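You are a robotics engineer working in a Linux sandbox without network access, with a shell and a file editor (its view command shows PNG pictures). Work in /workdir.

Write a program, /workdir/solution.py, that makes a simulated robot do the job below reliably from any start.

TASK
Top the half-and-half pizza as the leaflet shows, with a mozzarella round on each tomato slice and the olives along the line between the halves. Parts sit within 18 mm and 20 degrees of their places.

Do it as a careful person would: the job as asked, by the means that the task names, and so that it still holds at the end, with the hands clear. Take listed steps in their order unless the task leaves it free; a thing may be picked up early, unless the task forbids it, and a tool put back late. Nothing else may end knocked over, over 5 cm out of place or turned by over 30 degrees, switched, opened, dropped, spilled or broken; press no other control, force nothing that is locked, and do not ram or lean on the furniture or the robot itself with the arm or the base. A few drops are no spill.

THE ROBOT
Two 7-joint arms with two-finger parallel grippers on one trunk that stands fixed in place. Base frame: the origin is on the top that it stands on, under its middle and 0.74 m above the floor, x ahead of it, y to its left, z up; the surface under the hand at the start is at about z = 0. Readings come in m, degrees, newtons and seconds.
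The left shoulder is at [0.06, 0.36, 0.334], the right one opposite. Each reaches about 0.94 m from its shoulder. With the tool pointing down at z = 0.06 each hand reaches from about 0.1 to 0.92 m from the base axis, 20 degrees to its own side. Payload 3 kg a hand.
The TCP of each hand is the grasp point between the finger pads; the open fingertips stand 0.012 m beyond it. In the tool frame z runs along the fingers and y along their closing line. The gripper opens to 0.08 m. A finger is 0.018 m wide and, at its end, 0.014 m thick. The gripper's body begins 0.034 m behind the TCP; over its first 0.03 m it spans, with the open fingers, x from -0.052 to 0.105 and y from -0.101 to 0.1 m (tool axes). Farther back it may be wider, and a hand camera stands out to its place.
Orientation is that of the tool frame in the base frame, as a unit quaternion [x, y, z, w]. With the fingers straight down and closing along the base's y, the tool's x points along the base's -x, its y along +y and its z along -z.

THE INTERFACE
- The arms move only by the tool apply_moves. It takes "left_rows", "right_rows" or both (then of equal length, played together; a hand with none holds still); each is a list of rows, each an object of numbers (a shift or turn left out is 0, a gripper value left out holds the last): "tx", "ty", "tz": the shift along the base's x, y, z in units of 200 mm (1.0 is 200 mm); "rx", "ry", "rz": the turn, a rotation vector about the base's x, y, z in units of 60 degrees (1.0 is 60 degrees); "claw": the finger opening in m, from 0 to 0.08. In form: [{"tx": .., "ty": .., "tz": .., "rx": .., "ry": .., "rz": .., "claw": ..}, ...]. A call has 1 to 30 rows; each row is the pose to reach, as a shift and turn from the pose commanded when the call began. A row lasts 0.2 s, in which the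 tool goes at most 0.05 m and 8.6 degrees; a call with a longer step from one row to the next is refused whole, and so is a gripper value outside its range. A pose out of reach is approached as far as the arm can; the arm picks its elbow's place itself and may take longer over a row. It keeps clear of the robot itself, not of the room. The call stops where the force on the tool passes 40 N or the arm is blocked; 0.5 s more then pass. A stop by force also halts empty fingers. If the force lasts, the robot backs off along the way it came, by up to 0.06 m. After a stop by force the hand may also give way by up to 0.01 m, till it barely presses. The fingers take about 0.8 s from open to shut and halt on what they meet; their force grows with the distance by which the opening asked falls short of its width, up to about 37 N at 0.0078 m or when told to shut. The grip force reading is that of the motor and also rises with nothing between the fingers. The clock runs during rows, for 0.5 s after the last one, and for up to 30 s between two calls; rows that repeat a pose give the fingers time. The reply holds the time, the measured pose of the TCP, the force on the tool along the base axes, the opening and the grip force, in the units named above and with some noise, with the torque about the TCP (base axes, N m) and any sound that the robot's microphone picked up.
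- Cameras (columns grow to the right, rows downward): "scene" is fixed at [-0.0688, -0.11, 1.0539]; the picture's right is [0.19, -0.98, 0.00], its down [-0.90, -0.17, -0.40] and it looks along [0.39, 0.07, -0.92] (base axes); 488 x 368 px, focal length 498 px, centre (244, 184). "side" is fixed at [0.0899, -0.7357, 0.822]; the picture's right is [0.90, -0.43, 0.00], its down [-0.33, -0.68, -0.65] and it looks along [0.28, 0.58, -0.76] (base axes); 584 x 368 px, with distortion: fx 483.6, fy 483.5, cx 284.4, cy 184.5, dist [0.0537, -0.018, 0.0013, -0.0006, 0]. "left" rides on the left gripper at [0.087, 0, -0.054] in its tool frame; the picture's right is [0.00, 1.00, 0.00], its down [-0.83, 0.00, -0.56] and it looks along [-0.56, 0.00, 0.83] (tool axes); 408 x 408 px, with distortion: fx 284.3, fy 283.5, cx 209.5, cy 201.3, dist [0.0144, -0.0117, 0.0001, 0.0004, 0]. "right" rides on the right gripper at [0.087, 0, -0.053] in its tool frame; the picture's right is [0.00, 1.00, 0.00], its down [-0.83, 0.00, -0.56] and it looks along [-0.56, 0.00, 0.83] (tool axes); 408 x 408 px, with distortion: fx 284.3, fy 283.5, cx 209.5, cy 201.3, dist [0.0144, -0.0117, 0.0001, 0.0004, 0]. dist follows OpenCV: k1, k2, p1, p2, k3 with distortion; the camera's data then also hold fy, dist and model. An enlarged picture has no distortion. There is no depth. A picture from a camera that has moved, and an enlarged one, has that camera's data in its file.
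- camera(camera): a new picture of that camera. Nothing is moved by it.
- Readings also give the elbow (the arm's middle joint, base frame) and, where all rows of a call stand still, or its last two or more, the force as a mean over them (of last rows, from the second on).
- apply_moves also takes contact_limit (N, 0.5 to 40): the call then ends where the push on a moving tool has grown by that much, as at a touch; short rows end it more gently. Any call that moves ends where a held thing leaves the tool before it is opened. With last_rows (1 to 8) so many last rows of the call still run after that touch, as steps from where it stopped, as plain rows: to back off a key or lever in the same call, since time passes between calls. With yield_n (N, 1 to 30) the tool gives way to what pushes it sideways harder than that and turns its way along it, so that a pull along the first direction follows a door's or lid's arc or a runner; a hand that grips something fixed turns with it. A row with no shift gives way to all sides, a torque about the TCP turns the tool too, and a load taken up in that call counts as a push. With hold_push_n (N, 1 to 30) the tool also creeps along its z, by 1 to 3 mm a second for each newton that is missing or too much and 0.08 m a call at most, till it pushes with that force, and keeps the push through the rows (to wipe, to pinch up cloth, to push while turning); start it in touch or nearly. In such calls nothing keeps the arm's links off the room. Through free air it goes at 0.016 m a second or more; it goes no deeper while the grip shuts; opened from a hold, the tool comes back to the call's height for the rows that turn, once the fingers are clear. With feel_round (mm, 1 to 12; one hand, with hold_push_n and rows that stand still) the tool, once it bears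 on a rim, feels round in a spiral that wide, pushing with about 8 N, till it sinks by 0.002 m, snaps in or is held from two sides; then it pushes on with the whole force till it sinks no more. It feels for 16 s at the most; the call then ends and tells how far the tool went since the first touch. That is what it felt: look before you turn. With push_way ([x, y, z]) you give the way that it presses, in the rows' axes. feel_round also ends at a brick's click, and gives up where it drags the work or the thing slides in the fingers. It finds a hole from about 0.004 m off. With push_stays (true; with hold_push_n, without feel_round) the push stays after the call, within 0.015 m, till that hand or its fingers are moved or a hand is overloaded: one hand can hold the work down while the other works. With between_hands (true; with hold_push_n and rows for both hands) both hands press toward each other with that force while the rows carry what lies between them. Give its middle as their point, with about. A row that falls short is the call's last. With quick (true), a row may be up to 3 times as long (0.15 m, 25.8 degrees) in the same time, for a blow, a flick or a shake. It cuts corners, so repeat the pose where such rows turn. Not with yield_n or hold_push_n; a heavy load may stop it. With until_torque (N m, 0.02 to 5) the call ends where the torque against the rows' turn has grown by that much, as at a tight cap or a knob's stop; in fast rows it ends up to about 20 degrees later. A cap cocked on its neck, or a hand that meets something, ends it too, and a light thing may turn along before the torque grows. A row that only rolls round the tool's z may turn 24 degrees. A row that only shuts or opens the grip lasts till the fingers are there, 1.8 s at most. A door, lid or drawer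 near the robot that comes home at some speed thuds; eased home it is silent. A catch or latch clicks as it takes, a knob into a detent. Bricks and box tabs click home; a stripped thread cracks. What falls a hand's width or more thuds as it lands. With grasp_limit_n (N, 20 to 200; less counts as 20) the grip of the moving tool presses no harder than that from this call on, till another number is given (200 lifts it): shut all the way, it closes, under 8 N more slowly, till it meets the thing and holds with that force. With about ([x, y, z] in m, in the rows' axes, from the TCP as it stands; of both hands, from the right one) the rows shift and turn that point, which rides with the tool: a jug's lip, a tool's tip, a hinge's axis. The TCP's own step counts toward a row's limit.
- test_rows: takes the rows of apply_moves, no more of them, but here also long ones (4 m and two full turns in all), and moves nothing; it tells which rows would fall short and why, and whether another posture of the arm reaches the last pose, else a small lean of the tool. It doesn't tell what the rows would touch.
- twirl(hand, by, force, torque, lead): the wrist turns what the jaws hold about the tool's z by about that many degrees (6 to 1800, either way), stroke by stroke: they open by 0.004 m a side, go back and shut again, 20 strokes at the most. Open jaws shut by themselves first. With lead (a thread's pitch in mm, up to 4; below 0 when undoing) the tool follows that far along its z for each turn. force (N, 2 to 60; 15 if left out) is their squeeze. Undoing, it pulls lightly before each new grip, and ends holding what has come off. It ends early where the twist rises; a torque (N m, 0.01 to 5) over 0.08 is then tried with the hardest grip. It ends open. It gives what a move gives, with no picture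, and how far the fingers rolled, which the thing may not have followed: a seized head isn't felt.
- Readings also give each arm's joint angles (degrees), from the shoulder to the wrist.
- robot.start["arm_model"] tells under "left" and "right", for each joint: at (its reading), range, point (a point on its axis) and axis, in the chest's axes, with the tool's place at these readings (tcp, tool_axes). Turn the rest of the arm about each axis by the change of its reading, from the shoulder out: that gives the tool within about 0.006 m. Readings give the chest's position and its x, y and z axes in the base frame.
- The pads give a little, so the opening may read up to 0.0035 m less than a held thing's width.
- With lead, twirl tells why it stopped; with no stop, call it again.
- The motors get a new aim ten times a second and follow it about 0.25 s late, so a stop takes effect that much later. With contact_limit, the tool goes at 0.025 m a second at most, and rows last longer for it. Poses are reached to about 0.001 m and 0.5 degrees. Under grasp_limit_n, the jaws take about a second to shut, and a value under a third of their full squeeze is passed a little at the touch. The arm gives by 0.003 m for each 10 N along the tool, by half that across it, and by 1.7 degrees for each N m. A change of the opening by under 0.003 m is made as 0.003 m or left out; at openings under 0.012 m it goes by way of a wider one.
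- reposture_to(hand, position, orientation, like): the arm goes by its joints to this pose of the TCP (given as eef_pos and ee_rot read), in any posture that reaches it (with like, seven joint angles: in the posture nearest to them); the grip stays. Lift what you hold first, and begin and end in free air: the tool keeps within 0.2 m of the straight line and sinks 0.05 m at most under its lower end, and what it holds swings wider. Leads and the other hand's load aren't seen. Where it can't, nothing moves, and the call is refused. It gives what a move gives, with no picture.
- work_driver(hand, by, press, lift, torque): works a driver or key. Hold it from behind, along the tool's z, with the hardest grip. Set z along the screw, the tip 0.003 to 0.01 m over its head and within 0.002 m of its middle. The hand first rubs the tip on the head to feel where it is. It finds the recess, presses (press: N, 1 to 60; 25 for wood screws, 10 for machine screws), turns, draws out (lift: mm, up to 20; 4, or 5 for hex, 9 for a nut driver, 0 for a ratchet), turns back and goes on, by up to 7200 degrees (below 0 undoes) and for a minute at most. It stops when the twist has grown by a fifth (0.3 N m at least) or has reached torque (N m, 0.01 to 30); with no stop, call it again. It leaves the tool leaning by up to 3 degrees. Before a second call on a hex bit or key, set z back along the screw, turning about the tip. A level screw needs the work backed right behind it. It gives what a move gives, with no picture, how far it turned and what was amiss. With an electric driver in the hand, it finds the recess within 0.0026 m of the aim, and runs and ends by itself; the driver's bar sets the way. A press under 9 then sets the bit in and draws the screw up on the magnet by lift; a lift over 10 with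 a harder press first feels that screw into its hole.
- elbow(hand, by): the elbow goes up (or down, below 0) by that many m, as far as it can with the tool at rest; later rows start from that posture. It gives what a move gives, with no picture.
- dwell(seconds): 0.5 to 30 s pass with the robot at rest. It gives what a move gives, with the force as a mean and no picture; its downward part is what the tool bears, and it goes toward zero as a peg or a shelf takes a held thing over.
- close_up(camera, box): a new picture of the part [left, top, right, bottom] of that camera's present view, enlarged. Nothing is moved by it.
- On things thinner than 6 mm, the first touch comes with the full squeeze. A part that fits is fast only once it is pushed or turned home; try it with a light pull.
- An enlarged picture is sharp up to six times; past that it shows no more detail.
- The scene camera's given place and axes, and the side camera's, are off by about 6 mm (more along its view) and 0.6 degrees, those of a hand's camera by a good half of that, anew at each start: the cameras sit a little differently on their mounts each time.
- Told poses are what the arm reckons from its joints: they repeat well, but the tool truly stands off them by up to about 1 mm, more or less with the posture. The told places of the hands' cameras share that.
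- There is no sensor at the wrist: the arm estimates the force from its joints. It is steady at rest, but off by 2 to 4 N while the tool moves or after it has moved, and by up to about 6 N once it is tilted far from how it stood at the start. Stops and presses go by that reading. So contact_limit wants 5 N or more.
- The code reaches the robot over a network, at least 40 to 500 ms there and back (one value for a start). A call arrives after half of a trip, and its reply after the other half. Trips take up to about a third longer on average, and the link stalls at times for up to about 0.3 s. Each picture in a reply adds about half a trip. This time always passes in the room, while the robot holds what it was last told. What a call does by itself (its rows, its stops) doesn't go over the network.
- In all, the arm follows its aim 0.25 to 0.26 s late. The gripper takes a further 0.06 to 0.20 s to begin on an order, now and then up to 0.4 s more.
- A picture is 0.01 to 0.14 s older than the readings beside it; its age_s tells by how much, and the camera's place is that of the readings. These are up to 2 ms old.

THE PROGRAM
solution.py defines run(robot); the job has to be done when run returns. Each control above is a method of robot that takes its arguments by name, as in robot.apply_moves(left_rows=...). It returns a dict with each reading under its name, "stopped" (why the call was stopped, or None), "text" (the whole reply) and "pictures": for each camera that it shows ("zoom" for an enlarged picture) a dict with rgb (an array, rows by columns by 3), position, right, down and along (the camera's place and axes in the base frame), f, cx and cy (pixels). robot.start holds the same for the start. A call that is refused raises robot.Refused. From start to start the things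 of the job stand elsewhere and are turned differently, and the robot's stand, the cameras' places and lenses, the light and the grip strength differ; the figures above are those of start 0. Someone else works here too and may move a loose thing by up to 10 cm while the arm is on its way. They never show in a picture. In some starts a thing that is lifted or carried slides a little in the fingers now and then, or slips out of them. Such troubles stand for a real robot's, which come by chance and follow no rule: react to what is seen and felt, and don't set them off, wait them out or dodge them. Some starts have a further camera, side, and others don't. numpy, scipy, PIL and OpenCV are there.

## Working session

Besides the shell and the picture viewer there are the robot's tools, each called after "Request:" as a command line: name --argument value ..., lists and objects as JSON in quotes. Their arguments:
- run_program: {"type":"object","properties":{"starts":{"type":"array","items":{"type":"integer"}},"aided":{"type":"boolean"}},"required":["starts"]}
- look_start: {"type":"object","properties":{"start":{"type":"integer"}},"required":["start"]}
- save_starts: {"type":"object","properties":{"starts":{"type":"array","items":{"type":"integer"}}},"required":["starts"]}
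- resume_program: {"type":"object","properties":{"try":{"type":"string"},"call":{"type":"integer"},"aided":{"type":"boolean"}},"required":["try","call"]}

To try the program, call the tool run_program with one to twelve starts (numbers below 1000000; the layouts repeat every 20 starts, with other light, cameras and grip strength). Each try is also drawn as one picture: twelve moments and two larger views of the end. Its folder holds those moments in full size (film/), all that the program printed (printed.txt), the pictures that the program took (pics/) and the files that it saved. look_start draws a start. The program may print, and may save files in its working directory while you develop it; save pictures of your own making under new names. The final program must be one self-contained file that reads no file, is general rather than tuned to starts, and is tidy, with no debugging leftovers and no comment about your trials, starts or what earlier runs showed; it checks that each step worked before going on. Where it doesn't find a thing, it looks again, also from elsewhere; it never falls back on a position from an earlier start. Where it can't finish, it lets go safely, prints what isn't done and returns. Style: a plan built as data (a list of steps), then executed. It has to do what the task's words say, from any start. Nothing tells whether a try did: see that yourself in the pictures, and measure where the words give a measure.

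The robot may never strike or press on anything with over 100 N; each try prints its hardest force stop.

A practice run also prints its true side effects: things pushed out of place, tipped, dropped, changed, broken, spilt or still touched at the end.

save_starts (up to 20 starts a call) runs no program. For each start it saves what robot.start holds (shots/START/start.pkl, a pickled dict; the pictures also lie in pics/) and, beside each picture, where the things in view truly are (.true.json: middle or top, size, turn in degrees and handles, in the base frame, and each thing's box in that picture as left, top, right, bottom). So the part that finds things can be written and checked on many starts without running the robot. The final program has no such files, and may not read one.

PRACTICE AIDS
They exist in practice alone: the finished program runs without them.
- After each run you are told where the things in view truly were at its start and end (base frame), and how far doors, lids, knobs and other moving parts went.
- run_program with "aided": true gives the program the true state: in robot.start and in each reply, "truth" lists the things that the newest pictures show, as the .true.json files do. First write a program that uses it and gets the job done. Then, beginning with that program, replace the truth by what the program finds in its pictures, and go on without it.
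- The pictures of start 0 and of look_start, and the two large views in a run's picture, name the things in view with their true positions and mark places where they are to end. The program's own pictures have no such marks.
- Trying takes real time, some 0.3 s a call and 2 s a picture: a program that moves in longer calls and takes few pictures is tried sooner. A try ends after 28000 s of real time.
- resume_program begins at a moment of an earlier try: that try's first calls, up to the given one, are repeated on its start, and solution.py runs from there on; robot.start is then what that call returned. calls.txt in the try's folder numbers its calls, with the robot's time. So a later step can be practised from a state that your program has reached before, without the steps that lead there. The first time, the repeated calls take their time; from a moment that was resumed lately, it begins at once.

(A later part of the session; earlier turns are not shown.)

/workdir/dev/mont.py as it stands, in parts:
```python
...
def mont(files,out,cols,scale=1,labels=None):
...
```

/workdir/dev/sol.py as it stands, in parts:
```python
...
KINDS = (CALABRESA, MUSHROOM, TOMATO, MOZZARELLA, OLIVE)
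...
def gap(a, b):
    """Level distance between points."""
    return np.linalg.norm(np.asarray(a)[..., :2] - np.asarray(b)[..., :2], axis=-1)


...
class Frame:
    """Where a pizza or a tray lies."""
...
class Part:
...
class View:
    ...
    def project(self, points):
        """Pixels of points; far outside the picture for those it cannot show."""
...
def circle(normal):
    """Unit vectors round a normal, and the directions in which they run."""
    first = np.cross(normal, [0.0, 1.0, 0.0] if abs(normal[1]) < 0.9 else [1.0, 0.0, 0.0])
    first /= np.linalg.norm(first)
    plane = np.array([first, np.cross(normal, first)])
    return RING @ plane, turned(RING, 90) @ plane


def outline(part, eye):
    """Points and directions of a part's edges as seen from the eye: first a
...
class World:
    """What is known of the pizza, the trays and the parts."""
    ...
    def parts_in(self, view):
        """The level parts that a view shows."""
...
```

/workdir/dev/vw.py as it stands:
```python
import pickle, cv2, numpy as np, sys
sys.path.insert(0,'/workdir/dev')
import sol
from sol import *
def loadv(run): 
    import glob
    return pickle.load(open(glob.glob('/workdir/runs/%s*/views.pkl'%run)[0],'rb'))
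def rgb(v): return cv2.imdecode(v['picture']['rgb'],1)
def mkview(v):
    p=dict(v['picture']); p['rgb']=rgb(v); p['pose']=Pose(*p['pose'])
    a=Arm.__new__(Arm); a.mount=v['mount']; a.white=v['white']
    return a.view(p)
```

Request:
run_program --starts '[5,6,7,11,13,15,17,18]' --aided true

```text
start 5: the program ran to its end; ended at 674 s after 524 calls; force stops 0; side effects: none; picture: runs/019_start5/film.png
truly, at the start (base frame, m): calabresa slice middle [0.252, 0.482, 0.009], turned -177.0 degrees; calabresa slice middle [0.316, 0.475, 0.009], turned -116.0 degrees; calabresa slice middle [0.375, 0.468, 0.009], turned -101.0 degrees; calabresa slice middle [0.44, 0.463, 0.009], turned -130.0 degrees; mushroom cap middle [0.265, 0.382, 0.012], turned -166.0 degrees; mushroom cap middle [0.337, 0.372, 0.012], turned 7.0 degrees; mushroom cap middle [0.403, 0.365, 0.012], turned 24.0 degrees; tomato slice middle [0.179, -0.241, 0.009], turned 133.0 degrees; tomato slice middle [0.241, -0.24, 0.009], turned -161.0 degrees; tomato slice middle [0.3, -0.24, 0.009], turned -84.0 degrees; tomato slice middle [0.363, -0.244, 0.009], turned -110.0 degrees; mozzarella round middle [0.179, -0.179, 0.01], turned -69.0 degrees; mozzarella round middle [0.242, -0.181, 0.01], turned -151.0 degrees; mozzarella round middle [0.304, -0.183, 0.01], turned 72.0 degrees; mozzarella round middle [0.366, -0.184, 0.01], turned 1.0 degrees; black olive middle [0.211, -0.126, 0.014], turned -132.0 degrees
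truly, at the end (base frame, m): calabresa slice middle [0.299, 0.16, 0.026], turned 106.0 degrees; calabresa slice middle [0.35, 0.199, 0.026], turned 170.0 degrees; calabresa slice middle [0.414, 0.199, 0.026], turned 145.0 degrees; calabresa slice middle [0.462, 0.157, 0.026], turned -132.0 degrees; mushroom cap middle [0.34, 0.141, 0.029], turned 175.0 degrees; mushroom cap middle [0.38, 0.161, 0.029], turned 3.0 degrees; mushroom cap middle [0.422, 0.139, 0.029], turned 11.0 degrees; tomato slice middle [0.302, 0.066, 0.026], turned 108.0 degrees; tomato slice middle [0.349, 0.025, 0.026], turned -151.0 degrees; tomato slice middle [0.412, 0.026, 0.026], turned -43.0 degrees; tomato slice middle [0.461, 0.064, 0.026], turned -179.0 degrees; mozzarella round middle [0.302, 0.066, 0.037], turned -45.0 degrees; mozzarella round middle [0.35, 0.025, 0.037], turned -142.0 degrees; mozzarella round middle [0.412, 0.026, 0.037], turned 83.0 degrees; mozzarella round middle [0.461, 0.063, 0.037], turned 18.0 degrees; black olive middle [0.284, 0.114, 0.032], turned -125.0 degrees

start 6: the program ran to its end; ended at 639 s after 502 calls; force stops 0; side effects: none; picture: runs/019_start6/film.png
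truly, at the start (base frame, m): calabresa slice middle [0.314, 0.514, 0.009], turned 173.0 degrees; calabresa slice middle [0.376, 0.496, 0.009], turned -127.0 degrees; calabresa slice middle [0.433, 0.478, 0.009], turned -111.0 degrees; calabresa slice middle [0.496, 0.462, 0.009], turned -140.0 degrees; mushroom cap middle [0.309, 0.413, 0.012], turned -176.0 degrees; mushroom cap middle [0.378, 0.391, 0.012], turned -3.0 degrees; mushroom cap middle [0.442, 0.372, 0.012], turned 14.0 degrees; tomato slice middle [0.177, -0.255, 0.009], turned 137.0 degrees; tomato slice middle [0.239, -0.25, 0.009], turned -157.0 degrees; tomato slice middle [0.298, -0.247, 0.009], turned -80.0 degrees; tomato slice middle [0.361, -0.246, 0.009], turned -107.0 degrees; mozzarella round middle [0.174, -0.193, 0.01], turned -66.0 degrees; mozzarella round middle [0.237, -0.191, 0.01], turned -147.0 degrees; mozzarella round middle [0.298, -0.189, 0.01], turned 75.0 degrees; mozzarella round middle [0.36, -0.186, 0.01], turned 4.0 degrees; black olive middle [0.203, -0.138, 0.014], turned -129.0 degrees
truly, at the end (base frame, m): calabresa slice middle [0.3, 0.158, 0.026], turned 102.0 degrees; calabresa slice middle [0.349, 0.199, 0.026], turned 155.0 degrees; calabresa slice middle [0.413, 0.196, 0.026], turned 137.0 degrees; calabresa slice middle [0.46, 0.156, 0.026], turned -141.0 degrees; mushroom cap middle [0.339, 0.139, 0.029], turned 158.0 degrees; mushroom cap middle [0.379, 0.16, 0.029], turned -6.0 degrees; mushroom cap middle [0.419, 0.138, 0.029], turned 7.0 degrees; tomato slice middle [0.3, 0.065, 0.026], turned 111.0 degrees; tomato slice middle [0.348, 0.025, 0.026], turned -150.0 degrees; tomato slice middle [0.411, 0.023, 0.026], turned -43.0 degrees; tomato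 slice middle [0.46, 0.064, 0.026], turned -175.0 degrees; mozzarella round middle [0.3, 0.064, 0.037], turned -45.0 degrees; mozzarella round middle [0.348, 0.024, 0.037], turned -137.0 degrees; mozzarella round middle [0.412, 0.023, 0.037], turned 87.0 degrees; mozzarella round middle [0.46, 0.064, 0.037], turned 21.0 degrees; black olive middle [0.284, 0.112, 0.032], turned -122.0 degrees

start 7: the program ran to its end; ended at 774 s after 494 calls; force stops 0; side effects: none; picture: runs/019_start7/film.png
truly, at the start (base frame, m): calabresa slice middle [0.251, 0.346, 0.009], turned -159.0 degrees; calabresa slice middle [0.314, 0.359, 0.009], turned -99.0 degrees; calabresa slice middle [0.373, 0.37, 0.009], turned -84.0 degrees; calabresa slice middle [0.436, 0.385, 0.009], turned -113.0 degrees; mushroom cap middle [0.294, 0.255, 0.012], turned -149.0 degrees; mushroom cap middle [0.365, 0.267, 0.012], turned 24.0 degrees; mushroom cap middle [0.43, 0.28, 0.012], turned 42.0 degrees; tomato slice middle [0.312, -0.373, 0.009], turned 146.0 degrees; tomato slice middle [0.372, -0.358, 0.009], turned -148.0 degrees; tomato slice middle [0.429, -0.346, 0.009], turned -71.0 degrees; tomato slice middle [0.492, -0.335, 0.009], turned -97.0 degrees; mozzarella round middle [0.299, -0.313, 0.01], turned -56.0 degrees; mozzarella round middle [0.36, -0.301, 0.01], turned -138.0 degrees; mozzarella round middle [0.421, -0.289, 0.01], turned 84.0 degrees; mozzarella round middle [0.482, -0.276, 0.01], turned 13.0 degrees; black olive middle [0.318, -0.254, 0.014], turned -120.0 degrees
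truly, at the end (base frame, m): calabresa slice middle [0.3, 0.058, 0.026], turned 154.0 degrees; calabresa slice middle [0.35, 0.099, 0.026], turned -146.0 degrees; calabresa slice middle [0.414, 0.097, 0.026], turned 178.0 degrees; calabresa slice middle [0.462, 0.056, 0.026], turned -103.0 degrees; mushroom cap middle [0.34, 0.039, 0.029], turned -139.0 degrees; mushroom cap middle [0.381, 0.06, 0.029], turned 38.0 degrees; mushroom cap middle [0.417, 0.038, 0.029], turned 42.0 degrees; tomato slice middle [0.3, -0.034, 0.026], turned 178.0 degrees; tomato slice middle [0.347, -0.076, 0.026], turned -73.0 degrees; tomato slice middle [0.41, -0.076, 0.026], turned 45.0 degrees; tomato slice middle [0.46, -0.037, 0.026], turned -87.0 degrees; mozzarella round middle [0.3, -0.035, 0.037], turned -13.0 degrees; mozzarella round middle [0.348, -0.076, 0.037], turned -104.0 degrees; mozzarella round middle [0.411, -0.075, 0.037], turned 113.0 degrees; mozzarella round middle [0.459, -0.037, 0.037], turned 41.0 degrees; black olive middle [0.283, 0.012, 0.032], turned -113.0 degrees
tomato slice at 92 mm, -30 degrees: the tomato slice is not where it was

start 11: the program ran to its end; ended at 716 s after 546 calls; force stops 0; side effects: none; picture: runs/019_start11/film.png
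truly, at the start (base frame, m): calabresa slice middle [0.222, 0.366, 0.009], turned -170.0 degrees; calabresa slice middle [0.287, 0.367, 0.009], turned -109.0 degrees; calabresa slice middle [0.346, 0.368, 0.009], turned -94.0 degrees; calabresa slice middle [0.411, 0.371, 0.009], turned -123.0 degrees; mushroom cap middle [0.248, 0.268, 0.012], turned -159.0 degrees; mushroom cap middle [0.32, 0.267, 0.012], turned 14.0 degrees; mushroom cap middle [0.387, 0.268, 0.012], turned 32.0 degrees; tomato slice middle [0.241, -0.371, 0.009], turned 132.0 degrees; tomato slice middle [0.302, -0.371, 0.009], turned -162.0 degrees; tomato slice middle [0.361, -0.373, 0.009], turned -85.0 degrees; tomato slice middle [0.424, -0.378, 0.009], turned -111.0 degrees; mozzarella round middle [0.242, -0.309, 0.01], turned -70.0 degrees; mozzarella round middle [0.305, -0.313, 0.01], turned -152.0 degrees; mozzarella round middle [0.366, -0.316, 0.01], turned 70.0 degrees; mozzarella round middle [0.429, -0.318, 0.01], turned -1.0 degrees; black olive middle [0.275, -0.257, 0.014], turned -134.0 degrees
truly, at the end (base frame, m): calabresa slice middle [0.25, 0.055, 0.026], turned 125.0 degrees; calabresa slice middle [0.3, 0.096, 0.026], turned -158.0 degrees; calabresa slice middle [0.362, 0.097, 0.026], turned 178.0 degrees; calabresa slice middle [0.412, 0.056, 0.026], turned -111.0 degrees; mushroom cap middle [0.29, 0.038, 0.029], turned -143.0 degrees; mushroom cap middle [0.331, 0.059, 0.029], turned 31.0 degrees; mushroom cap middle [0.37, 0.038, 0.029], turned 27.0 degrees; tomato slice middle [0.249, -0.036, 0.026], turned 111.0 degrees; tomato slice middle [0.298, -0.076, 0.026], turned -64.0 degrees; tomato slice middle [0.361, -0.077, 0.026], turned 50.0 degrees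; tomato slice middle [0.41, -0.038, 0.026], turned -76.0 degrees; mozzarella round middle [0.249, -0.036, 0.037], turned -26.0 degrees; mozzarella round middle [0.298, -0.076, 0.037], turned -113.0 degrees; mozzarella round middle [0.361, -0.077, 0.037], turned 106.0 degrees; mozzarella round middle [0.41, -0.036, 0.037], turned 36.0 degrees; black olive middle [0.233, 0.009, 0.032], turned -99.0 degrees
calabresa slice at 93 mm, 30 degrees: no way was found to take the calabresa slice

start 13: the program ran to its end; ended at 668 s after 507 calls; force stops 0; side effects: none; picture: runs/019_start13/film.png
truly, at the start (base frame, m): calabresa slice middle [0.185, 0.275, 0.009], turned -175.0 degrees; calabresa slice middle [0.25, 0.271, 0.009], turned -114.0 degrees; calabresa slice middle [0.309, 0.266, 0.009], turned -99.0 degrees; calabresa slice middle [0.374, 0.264, 0.009], turned -128.0 degrees; mushroom cap middle [0.202, 0.176, 0.012], turned -164.0 degrees; mushroom cap middle [0.274, 0.169, 0.012], turned 9.0 degrees; mushroom cap middle [0.341, 0.164, 0.012], turned 27.0 degrees; tomato slice middle [0.221, -0.437, 0.009], turned 119.0 degrees; tomato slice middle [0.281, -0.45, 0.009], turned -175.0 degrees; tomato slice middle [0.338, -0.465, 0.009], turned -98.0 degrees; tomato slice middle [0.399, -0.484, 0.009], turned -124.0 degrees; mozzarella round middle [0.236, -0.377, 0.01], turned -83.0 degrees; mozzarella round middle [0.297, -0.394, 0.01], turned -165.0 degrees; mozzarella round middle [0.356, -0.411, 0.01], turned 57.0 degrees; mozzarella round middle [0.416, -0.427, 0.01], turned -14.0 degrees; black olive middle [0.28, -0.333, 0.014], turned -147.0 degrees
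truly, at the end (base frame, m): calabresa slice middle [0.3, -0.044, 0.026], turned 150.0 degrees; calabresa slice middle [0.349, -0.002, 0.026], turned -141.0 degrees; calabresa slice middle [0.413, -0.002, 0.026], turned -163.0 degrees; calabresa slice middle [0.461, -0.044, 0.026], turned -96.0 degrees; mushroom cap middle [0.338, -0.061, 0.029], turned -128.0 degrees; mushroom cap middle [0.38, -0.041, 0.029], turned 49.0 degrees; mushroom cap middle [0.421, -0.063, 0.029], turned 52.0 degrees; tomato slice middle [0.301, -0.137, 0.026], turned -157.0 degrees; tomato slice middle [0.35, -0.177, 0.026], turned -76.0 degrees; tomato slice middle [0.412, -0.177, 0.026], turned 50.0 degrees; tomato slice middle [0.462, -0.138, 0.026], turned -86.0 degrees; mozzarella round middle [0.302, -0.136, 0.037], turned -35.0 degrees; mozzarella round middle [0.349, -0.176, 0.037], turned -124.0 degrees; mozzarella round middle [0.412, -0.176, 0.037], turned 95.0 degrees; mozzarella round middle [0.462, -0.138, 0.037], turned 26.0 degrees; black olive middle [0.285, -0.089, 0.032], turned -95.0 degrees

start 15: the program ran to its end; ended at 699 s after 504 calls; force stops 0; side effects: none; picture: runs/019_start15/film.png
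truly, at the start (base frame, m): calabresa slice middle [0.186, 0.254, 0.009], turned -155.0 degrees; calabresa slice middle [0.248, 0.272, 0.009], turned -94.0 degrees; calabresa slice middle [0.306, 0.287, 0.009], turned -79.0 degrees; calabresa slice middle [0.368, 0.307, 0.009], turned -108.0 degrees; mushroom cap middle [0.236, 0.166, 0.012], turned -144.0 degrees; mushroom cap middle [0.306, 0.183, 0.012], turned 29.0 degrees; mushroom cap middle [0.37, 0.201, 0.012], turned 46.0 degrees; tomato slice middle [0.3, -0.438, 0.009], turned 134.0 degrees; tomato slice middle [0.361, -0.436, 0.009], turned -160.0 degrees; tomato slice middle [0.421, -0.436, 0.009], turned -83.0 degrees; tomato slice middle [0.484, -0.438, 0.009], turned -109.0 degrees; mozzarella round middle [0.299, -0.376, 0.01], turned -68.0 degrees; mozzarella round middle [0.362, -0.377, 0.01], turned -150.0 degrees; mozzarella round middle [0.424, -0.378, 0.01], turned 72.0 degrees; mozzarella round middle [0.486, -0.378, 0.01], turned 1.0 degrees; black olive middle [0.331, -0.323, 0.014], turned -132.0 degrees
truly, at the end (base frame, m): calabresa slice middle [0.3, -0.043, 0.026], turned -164.0 degrees; calabresa slice middle [0.349, -0.004, 0.026], turned -121.0 degrees; calabresa slice middle [0.412, -0.004, 0.026], turned -148.0 degrees; calabresa slice middle [0.461, -0.044, 0.026], turned -83.0 degrees; mushroom cap middle [0.34, -0.062, 0.029], turned -109.0 degrees; mushroom cap middle [0.38, -0.041, 0.029], turned 63.0 degrees; mushroom cap middle [0.422, -0.062, 0.029], turned 65.0 degrees; tomato slice middle [0.3, -0.136, 0.026], turned -160.0 degrees; tomato slice middle [0.348, -0.177, 0.026], turned -58.0 degrees; tomato slice middle [0.411, -0.178, 0.026], turned 57.0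 degrees; tomato slice middle [0.459, -0.138, 0.026], turned -85.0 degrees; mozzarella round middle [0.301, -0.136, 0.037], turned -22.0 degrees; mozzarella round middle [0.347, -0.177, 0.037], turned -114.0 degrees; mozzarella round middle [0.41, -0.177, 0.037], turned 103.0 degrees; mozzarella round middle [0.46, -0.137, 0.037], turned 32.0 degrees; black olive middle [0.282, -0.09, 0.032], turned -75.0 degrees
mushroom cap at 49 mm, 35 degrees: the mushroom cap is not where it was
mozzarella round at 92 mm, -70 degrees: the mozzarella round is not where it was

start 17: the program ran to its end; ended at 898 s after 662 calls; force stops 0; side effects: none; picture: runs/019_start17/film.png
truly, at the start (base frame, m): calabresa slice middle [0.242, 0.243, 0.009], turned -143.0 degrees; calabresa slice middle [0.299, 0.273, 0.009], turned -83.0 degrees; calabresa slice middle [0.353, 0.3, 0.009], turned -67.0 degrees; calabresa slice middle [0.409, 0.332, 0.009], turned -96.0 degrees; mushroom cap middle [0.309, 0.167, 0.012], turned -132.0 degrees; mushroom cap middle [0.374, 0.199, 0.012], turned 41.0 degrees; mushroom cap middle [0.433, 0.23, 0.012], turned 58.0 degrees; tomato slice middle [0.201, -0.446, 0.009], turned 126.0 degrees; tomato slice middle [0.262, -0.453, 0.009], turned -168.0 degrees; tomato slice middle [0.321, -0.461, 0.009], turned -92.0 degrees; tomato slice middle [0.383, -0.473, 0.009], turned -118.0 degrees; mozzarella round middle [0.21, -0.385, 0.01], turned -77.0 degrees; mozzarella round middle [0.272, -0.395, 0.01], turned -158.0 degrees; mozzarella round middle [0.332, -0.405, 0.01], turned 64.0 degrees; mozzarella round middle [0.394, -0.414, 0.01], turned -7.0 degrees; black olive middle [0.249, -0.336, 0.014], turned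 -140.0 degrees
truly, at the end (base frame, m): calabresa slice middle [0.301, -0.044, 0.026], turned -145.0 degrees; calabresa slice middle [0.349, -0.003, 0.026], turned -114.0 degrees; calabresa slice middle [0.412, -0.003, 0.026], turned -140.0 degrees; calabresa slice middle [0.462, -0.044, 0.026], turned -82.0 degrees; mushroom cap middle [0.342, -0.062, 0.029], turned -111.0 degrees; mushroom cap middle [0.38, -0.043, 0.029], turned -13.0 degrees; mushroom cap middle [0.421, -0.063, 0.029], turned 63.0 degrees; tomato slice middle [0.3, -0.135, 0.026], turned -170.0 degrees; tomato slice middle [0.348, -0.176, 0.026], turned -76.0 degrees; tomato slice middle [0.409, -0.177, 0.026], turned 82.0 degrees; tomato slice middle [0.459, -0.137, 0.026], turned -74.0 degrees; mozzarella round middle [0.3, -0.135, 0.037], turned -24.0 degrees; mozzarella round middle [0.348, -0.175, 0.037], turned -117.0 degrees; mozzarella round middle [0.41, -0.176, 0.037], turned 101.0 degrees; mozzarella round middle [0.459, -0.137, 0.037], turned 30.0 degrees; black olive middle [0.283, -0.089, 0.032], turned -161.0 degrees
mushroom cap at 49 mm, 35 degrees: the mushroom cap is not where it was
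mushroom cap at 49 mm, 35 degrees: the mushroom cap is not where it was
mushroom cap at 49 mm, 90 degrees: the mushroom cap is not where it was
olive at 97 mm, 180 degrees: stopped in row 5 (right hand): the arm was blocked (arm near the robot's body); the commanded pose is now the measured one
olive at 97 mm, 180 degrees: stopped in row 2 (right hand): the arm was blocked (arm near the robot's body); the commanded pose is now the measured one
olive at 97 mm, 180 degrees: stopped in row 2 (right hand): the arm was blocked (arm near the robot's body); the commanded pose is now the measured one
olive at 97 mm, 180 degrees: stopped in row 2 (right hand): the arm was blocked (arm near the robot's body); the commanded pose is now the measured one
olive at 97 mm, 180 degrees: stopped in row 2 (right hand): the arm was blocked (arm near the robot's body); the commanded pose is now the measured one
olive at 97 mm, 180 degrees: stopped in row 2 (right hand): the arm was blocked (arm near the robot's body); the commanded pose is now the measured one

start 18: the program ran to its end; ended at 786 s after 511 calls; force stops 0; side effects: none; picture: runs/019_start18/film.png
truly, at the start (base frame, m): calabresa slice middle [0.176, 0.269, 0.009], turned -165.0 degrees; calabresa slice middle [0.241, 0.277, 0.009], turned -104.0 degrees; calabresa slice middle [0.3, 0.282, 0.009], turned -89.0 degrees; calabresa slice middle [0.364, 0.292, 0.009], turned -118.0 degrees; mushroom cap middle [0.211, 0.174, 0.012], turned -154.0 degrees; mushroom cap middle [0.283, 0.18, 0.012], turned 19.0 degrees; mushroom cap middle [0.349, 0.187, 0.012], turned 37.0 degrees; tomato slice middle [0.244, -0.453, 0.009], turned 130.0 degrees; tomato slice middle [0.305, -0.456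, 0.009], turned -164.0 degrees; tomato slice middle [0.364, -0.46, 0.009], turned -88.0 degrees; tomato slice middle [0.427, -0.467, 0.009], turned -114.0 degrees; mozzarella round middle [0.248, -0.392, 0.01], turned -73.0 degrees; mozzarella round middle [0.31, -0.398, 0.01], turned -154.0 degrees; mozzarella round middle [0.371, -0.403, 0.01], turned 68.0 degrees; mozzarella round middle [0.434, -0.408, 0.01], turned -3.0 degrees; black olive middle [0.283, -0.341, 0.014], turned -136.0 degrees
truly, at the end (base frame, m): calabresa slice middle [0.301, -0.044, 0.026], turned 155.0 degrees; calabresa slice middle [0.35, -0.003, 0.026], turned -130.0 degrees; calabresa slice middle [0.413, -0.002, 0.026], turned -147.0 degrees; calabresa slice middle [0.461, -0.044, 0.026], turned -89.0 degrees; mushroom cap middle [0.339, -0.062, 0.029], turned -115.0 degrees; mushroom cap middle [0.379, -0.042, 0.029], turned 56.0 degrees; mushroom cap middle [0.421, -0.062, 0.029], turned 54.0 degrees; tomato slice middle [0.301, -0.135, 0.026], turned -170.0 degrees; tomato slice middle [0.349, -0.175, 0.026], turned -66.0 degrees; tomato slice middle [0.411, -0.177, 0.026], turned 58.0 degrees; tomato slice middle [0.46, -0.137, 0.026], turned -173.0 degrees; mozzarella round middle [0.3, -0.135, 0.037], turned -20.0 degrees; mozzarella round middle [0.35, -0.175, 0.037], turned -113.0 degrees; mozzarella round middle [0.412, -0.176, 0.037], turned 103.0 degrees; mozzarella round middle [0.46, -0.137, 0.037], turned 34.0 degrees; black olive middle [0.284, -0.088, 0.032], turned -81.0 degrees
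```

```bash
cd /workdir/dev; python3 summ.py 019 | grep -v 'held True' | cut -c1-150
```

```text
== 019_start11 END calls 546 cpu 61
   cala 30 MISHAP call 71 no way was found to take the calabresa slice
   toma -110 STOP call 316 stopped in row 1 (right hand): the held thing left the tool; the commanded pose is now the measured one
   oliv 180 LOOKAT [410 58] 532
   oliv 180 -> True 538
   oliv 180 LOOKAT [426 11] 538
   oliv 180 -> True 544
   final n 18 maxoff 4 minscore 0.36  cala0 mush0 toma0 mozz0 oliv0 all 19
   held>=0.49 force 0.10..2.20 sight>=0.35 err<=3.9 tilt<=40 clear>=2.6 pz off<=5.0 contrast>=0.30
== 019_start13 END calls 507 cpu 57
   toma -70 STOP call 272 stopped in row 1 (right hand): the held thing left the tool; the commanded pose is now the measured one
   oliv 180 LOOKAT [411 -2] 499
   oliv 180 -> True 505
   final n 18 maxoff 6 minscore 0.31  cala0 mush0 toma0 mozz0 oliv0 all 18
   held>=0.40 force 0.00..2.35 sight>=0.37 err<=3.3 tilt<=40 clear>=1.7 pz off<=4.7 contrast>=0.30
== 019_start15 END calls 504 cpu 58
   mush 35 MISHAP call 164 the mushroom cap is not where it was
   mozz -70 MISHAP call 364 the mozzarella round is not where it was
   oliv 180 LOOKAT [412 -2] 496
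   oliv 180 -> True 502
   final n 18 maxoff 3 minscore 0.35  cala0 mush0 toma0 mozz0 oliv0 all 19
   held>=0.45 force 0.30..2.35 sight>=0.47 err<=1.8 tilt<=40 clear>=-1.6 pz off<=5.0 contrast>=0.25
== 019_start17 END calls 662 cpu 79
   mush 35 MISHAP call 167 the mushroom cap is not where it was
   mush 35 MISHAP call 172 the mushroom cap is not where it was
   mush 35 LOOKAT [437 228 12] 172
   mush 35 -> True 175
   mush 90 MISHAP call 205 the mushroom cap is not where it was
   toma -30 SEARCH 275
   oliv 180 STOP call 592 stopped in row 5 (right hand): the arm was blocked (arm near the robot's body); the commanded pose is now the measured one
   oliv 180 MISHAP call 592 stopped in row 5 (right hand): the arm was blocked (arm near the robot's body); the commanded pose i
   oliv 180 STOP call 595 stopped in row 2 (right hand): the arm was blocked (arm near the robot's body); the commanded pose is now the measured one
   oliv 180 MISHAP call 595 stopped in row 2 (right hand): the arm was blocked (arm near the robot's body); the commanded pose i
   oliv 180 STOP call 598 stopped in row 2 (right hand): the arm was blocked (arm near the robot's body); the commanded pose is now the measured one
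   oliv 180 MISHAP call 598 stopped in row 2 (right hand): the arm was blocked (arm near the robot's body); the commanded pose i
   oliv 180 STOP call 601 stopped in row 2 (right hand): the arm was blocked (arm near the robot's body); the commanded pose is now the measured one
   oliv 180 MISHAP call 601 stopped in row 2 (right hand): the arm was blocked (arm near the robot's body); the commanded pose i
   oliv 180 STOP call 604 stopped in row 2 (right hand): the arm was blocked (arm near the robot's body); the commanded pose is now the measured one
   oliv 180 MISHAP call 604 stopped in row 2 (right hand): the arm was blocked (arm near the robot's body); the commanded pose i
   oliv 180 STOP call 607 stopped in row 2 (right hand): the arm was blocked (arm near the robot's body); the commanded pose is now the measured one
   oliv 180 MISHAP call 607 stopped in row 2 (right hand): the arm was blocked (arm near the robot's body); the commanded pose i
   oliv 180 LOOKAT [412 -2] 611
   oliv 180 -> True 617
   oliv 180 LOOKAT [283 -89] 617
   oliv 180 -> True 620
   oliv 180 LOOKAT [412 -2] 648
   oliv 180 -> True 654
   oliv 180 LOOKAT [477 -90] 654
   oliv 180 -> True 660
   final n 18 maxoff 2 minscore 0.46  cala0 mush0 toma0 mozz0 oliv0 all 18
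   held>=0.36 force 0.00..2.55 sight>=0.27 err<=3.3 tilt<=40 clear>=0.8 pz off<=6.6 contrast>=0.25
== 019_start18 END calls 511 cpu 55
   oliv 180 LOOKAT [412 -3] 503
   oliv 180 -> True 509
   final n 18 maxoff 2 minscore 0.43  cala0 mush0 toma0 mozz0 oliv0 all 18
   held>=0.45 force 0.10..2.95 sight>=0.51 err<=2.0 tilt<=40 clear>=1.8 pz off<=5.7 contrast>=0.25
== 019_start5 END calls 524 cpu 55
   oliv 180 LOOKAT [461 155] 516
   oliv 180 -> True 522
   final n 18 maxoff 5 minscore 0.36  cala0 mush0 toma0 mozz0 oliv0 all 18
   held>=0.43 force 0.20..2.85 sight>=0.50 err<=1.6 tilt<=40 clear>=3.6 pz off<=4.9 contrast>=0.14
== 019_start6 END calls 502 cpu 56
   oliv 180 LOOKAT [462 155] 488
   oliv 180 -> True 494
   oliv 180 LOOKAT [478 108] 494
   oliv 180 -> True 500
   final n 18 maxoff 3 minscore 0.41  cala0 mush0 toma0 mozz0 oliv0 all 18
   held>=0.47 force 0.10..2.05 sight>=0.49 err<=2.1 tilt<=40 clear>=4.8 pz off<=3.5 contrast>=0.21
== 019_start7 END calls 494 cpu 53
   toma -30 MISHAP call 237 the tomato slice is not where it was
   oliv 180 LOOKAT [411 97] 486
   oliv 180 -> True 492
   final n 18 maxoff 4 minscore 0.36  cala0 mush0 toma0 mozz0 oliv0 all 18
   held>=0.43 force 0.30..2.95 sight>=0.29 err<=4.8 tilt<=35 clear>=4.8 pz off<=3.2 contrast>=0.23
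```

```bash
cd /workdir/runs; grep -B1 -A1 'call 71 ' 019_start11/log.txt | cut -c1-140; grep -E '^calib' 019_start1[17]/log.txt 019_start7/log.txt | cut -c1-150; grep -B4 -A5 'STOP call 316' 019_start11/log.txt | cut -c1-110; grep -B4 -A4 'STOP call 272' 019_start13/log.txt | cut -c1-110; grep -B3 -A3 'STOP call 592' 019_start17/log.txt | cut -c1-110; grep -A8 'clear -1.6' 019_start15/log.txt | cut -c1-140; grep -E 'sight.*err\[-?[3-9]|sight.*err\[\S+ -?[3-9]' 019_*/log.txt | cut -c1-110
```

```text
STEP calabresa slice at 93 mm, 30 degrees call 69 t 91
  MISHAP call 71 no way was found to take the calabresa slice
STEP calabresa slice at 93 mm, 30 degrees call 71 t 97
  grip left r 0.351 turn 0 tilt 0 clear 8.4 tests 13
019_start11/log.txt:calib left [0.5 0.3 -4.4] [0.34 0.02 0.23] (32, 9, array([0.23990213, 0.87890591, 3.36590127])) trays [('[322.4 322.3]', np.float6
019_start11/log.txt:calib right [-1.0 2.3 -7.9] [-0.03 -0.14 -0.11] (50, 12, array([0.11870044, 0.30834844, 0.93893951])) trays [('[322.4 322.3]', np.
019_start17/log.txt:calib left [0.7 -1.0 -9.6] [-0.11 0.00 0.09] (34, 7, array([0.14111304, 0.43947621, 0.68360434])) trays [('[345.2 239.0]', np.floa
019_start17/log.txt:calib right [-0.3 0.5 3.9] [-0.02 -0.17 0.07] (45, 12, array([0.1199155 , 0.34483327, 0.79285796])) trays [('[345.2 239.0]', np.fl
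019_start7/log.txt:calib left [0.9 -2.3 5.6] [0.21 -0.07 0.30] (33, 8, array([0.14666746, 0.41684845, 3.47290949])) trays [('[357.5 320.7]', np.float6
019_start7/log.txt:calib right [0.3 -0.3 7.2] [-0.34 0.10 0.12] (53, 11, array([0.13302914, 0.3692433 , 0.93631973])) trays [('[357.5 320.7]', np.floa
  grip right r 0.242 turn -45 tilt 25 clear 6.1 tests 40
  sight [301.8 -370.4 8.5] 0.84 err[-0.2 0.6 -0.5] tilt 0
  sight [301.6 -370.7 8.5] 0.80 err[-0.4 0.3 -0.5] tilt 0
  force 0.20 width 44.5 z 20.3
  STOP call 316 stopped in row 1 (right hand): the held thing left the tool; the commanded pose is now the mea
  force 0.40 width 44.4 z 20.1
  force 0.70 width 44.4 z 66.8
  held True 0.71 True [-1.8 0.0 0.5]
  laid turn 0 [('[0.6 1.4 0.0]', 0.79, 'err[-0.5 0.8 0.5] tilt 0')] pz [5.0 0.2] 0.30
STEP tomato slice at 92 mm, -150 degrees call 330 t 434
STEP tomato slice at 92 mm, -70 degrees call 261 t 340
  grip right r 0.296 turn -40 tilt 15 clear 7.2 tests 37
  sight [336.9 -464.0 8.5] 0.77 err[-1.1 1.0 -0.5] tilt 0
  sight [336.7 -463.7 8.5] 0.75 err[-1.3 1.3 -0.5] tilt 0
  STOP call 272 stopped in row 1 (right hand): the held thing left the tool; the commanded pose is now the mea
  force 0.40 width 44.6 z 18.9
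  force 0.80 width 44.6 z 65.4
  held True 0.63 True [-3.1 0.8 1.1]
  laid turn 60 [('[-0.7 1.5 0.0]', 0.66, 'err[-1.6 0.5 0.5] tilt 0')] pz [0.6 0.7] 0.74
  laid turn 50 [('[-0.4 1.0 0.0]', 0.45, 'err?')] pz [1.0 0.5] 0.70
STEP olive at 97 mm, 180 degrees call 588 t 795
  grip right r 0.190 turn 70 tilt 40 clear 4.6 tests 86
  STOP call 592 stopped in row 5 (right hand): the arm was blocked (arm near the robot's body); the commanded 
  MISHAP call 592 stopped in row 5 (right hand): the arm was blocked (arm near the robot's body); the commande
STEP olive at 97 mm, 180 degrees call 592 t 801
  grip right r 0.190 turn 70 tilt 40 clear 4.6 tests 88
  grip left r 0.388 turn -20 tilt 25 clear -1.6 tests 51
  MISHAP call 364 the mozzarella round is not where it was
STEP mozzarella round at 92 mm, -70 degrees call 364 t 506
  grip right r 0.364 turn 0 tilt 0 clear 19.9 tests 53
  sight [423.6 -377.5 10.0] 0.88 err[-0.4 0.5 0.0] tilt 0
  sight [423.7 -377.6 10.0] 0.60 err[-0.3 0.4 0.0] tilt 0
  force 0.60 width 29.2 z 18.5
  force 1.05 width 29.2 z 63.3
  held True 0.54 True [0.5 0.2 -0.9]
019_start11/log.txt:  sight [425.0 306.2 12.0] 0.35 err[-1.0 -3.8 0.0] tilt 0
019_start7/log.txt:  sight [432.5 275.9 12.0] 0.29 err[2.5 -4.1 0.0] tilt 0
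```

```bash
cd /workdir/dev; grep -A3 'olive at 97 mm, 180' ../runs/019_start17/log.txt | tail -4 | cut -c1-120; grep -B8 -A3 'SEARCH' ../runs/019_start17/log.txt | cut -c1-120 | tail -6; cat > shw.py <<'E'
from vw import *; from mont import mont
def draw(v,parts=None,g=0.75):
    view=mkview(v); im=np.uint8(255*(rgb(v)/255.)**g).copy()
    if parts is None:
        w=World(Frame(*v['pizza'])); w.trays=[Frame(*t) for t in v['trays']]
        K={k.name:k for k in KINDS}; w.parts=[Part(K[n],c,misses=m) for n,c,m in v['parts']]
        parts=w.parts_in(view)
    for p in parts:
        o=view.project(outline(p,view.eye)[0])
        for q in o[::2]: cv2.circle(im,(int(round(q[0])),int(round(q[1]))),0,(0,255,0),-1)
        cv2.putText(im,'%s%.2f'%(p.kind.name[:2],p.score),(int(o[:,0].min()),int(o[:,1].min())-3),0,0.4,(0,255,255))
    return im
E
python3 -c "
from shw import *
ims=[];lab=[]
V=loadv('019_start11'); m=[v['mount'] for v in V if v['side']=='left'][-1]
print([(n[:4],np.round(c*1e3),k) for n,c,k in V[12]['parts'] if 'cala' in n])
for i in (1,2,3,4,5): ims.append(draw(dict(V[i],mount=m))); lab.append('11/%d'%i)
V=loadv('019_start17')
for i,v in enumerate(V):
    if v['call'] in (172,205): ims.append(draw(v)); lab.append('17/%d'%i)
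V=loadv('019_start7')
for i,v in enumerate(V):
    if v['tag']=='sight' and gap(v['picture']['pose'][0],[.43,.28])<0.01: ims.append(draw(v)); lab.append('7/%d'%i); break
mont(ims,'/tmp/m.png',4,0.9,lab)
"
```

```text
STEP olive at 97 mm, 180 degrees call 620 t 828
  grip right r 0.190 turn 70 tilt 40 clear 4.6 tests 101
  sight [248.3 -336.4 14.0] 0.78 err[-0.7 -0.4 0.0] tilt 0
  sight [248.2 -336.2 14.0] 0.76 err[-0.8 -0.2 0.0] tilt 0
  held True 0.52 True [-1.4 -0.2 0.5]
  laid turn -45 [('[-0.1 0.5 0.0]', 0.57, 'err[-0.5 0.5 0.5] tilt 0')] pz [0.9 0.8] 0.79
  SEARCH 275
STEP tomato slice at 92 mm, -70 degrees call 353 t 469
  grip right r 0.309 turn -60 tilt 0 clear 7.6 tests 59
  sight [345.9 -477.3 8.5] 0.77 err[-0.1 0.7 -0.5] tilt 0
[('cala', array([287., 366.,   8.]), 0), ('cala', array([346., 367.,   8.]), 0), ('cala', array([410., 370.,   8.]), 0), ('cala', array([222., 365.,   8.]), 0), ('cala', array([562., 230.,   8.]), 0)]
```

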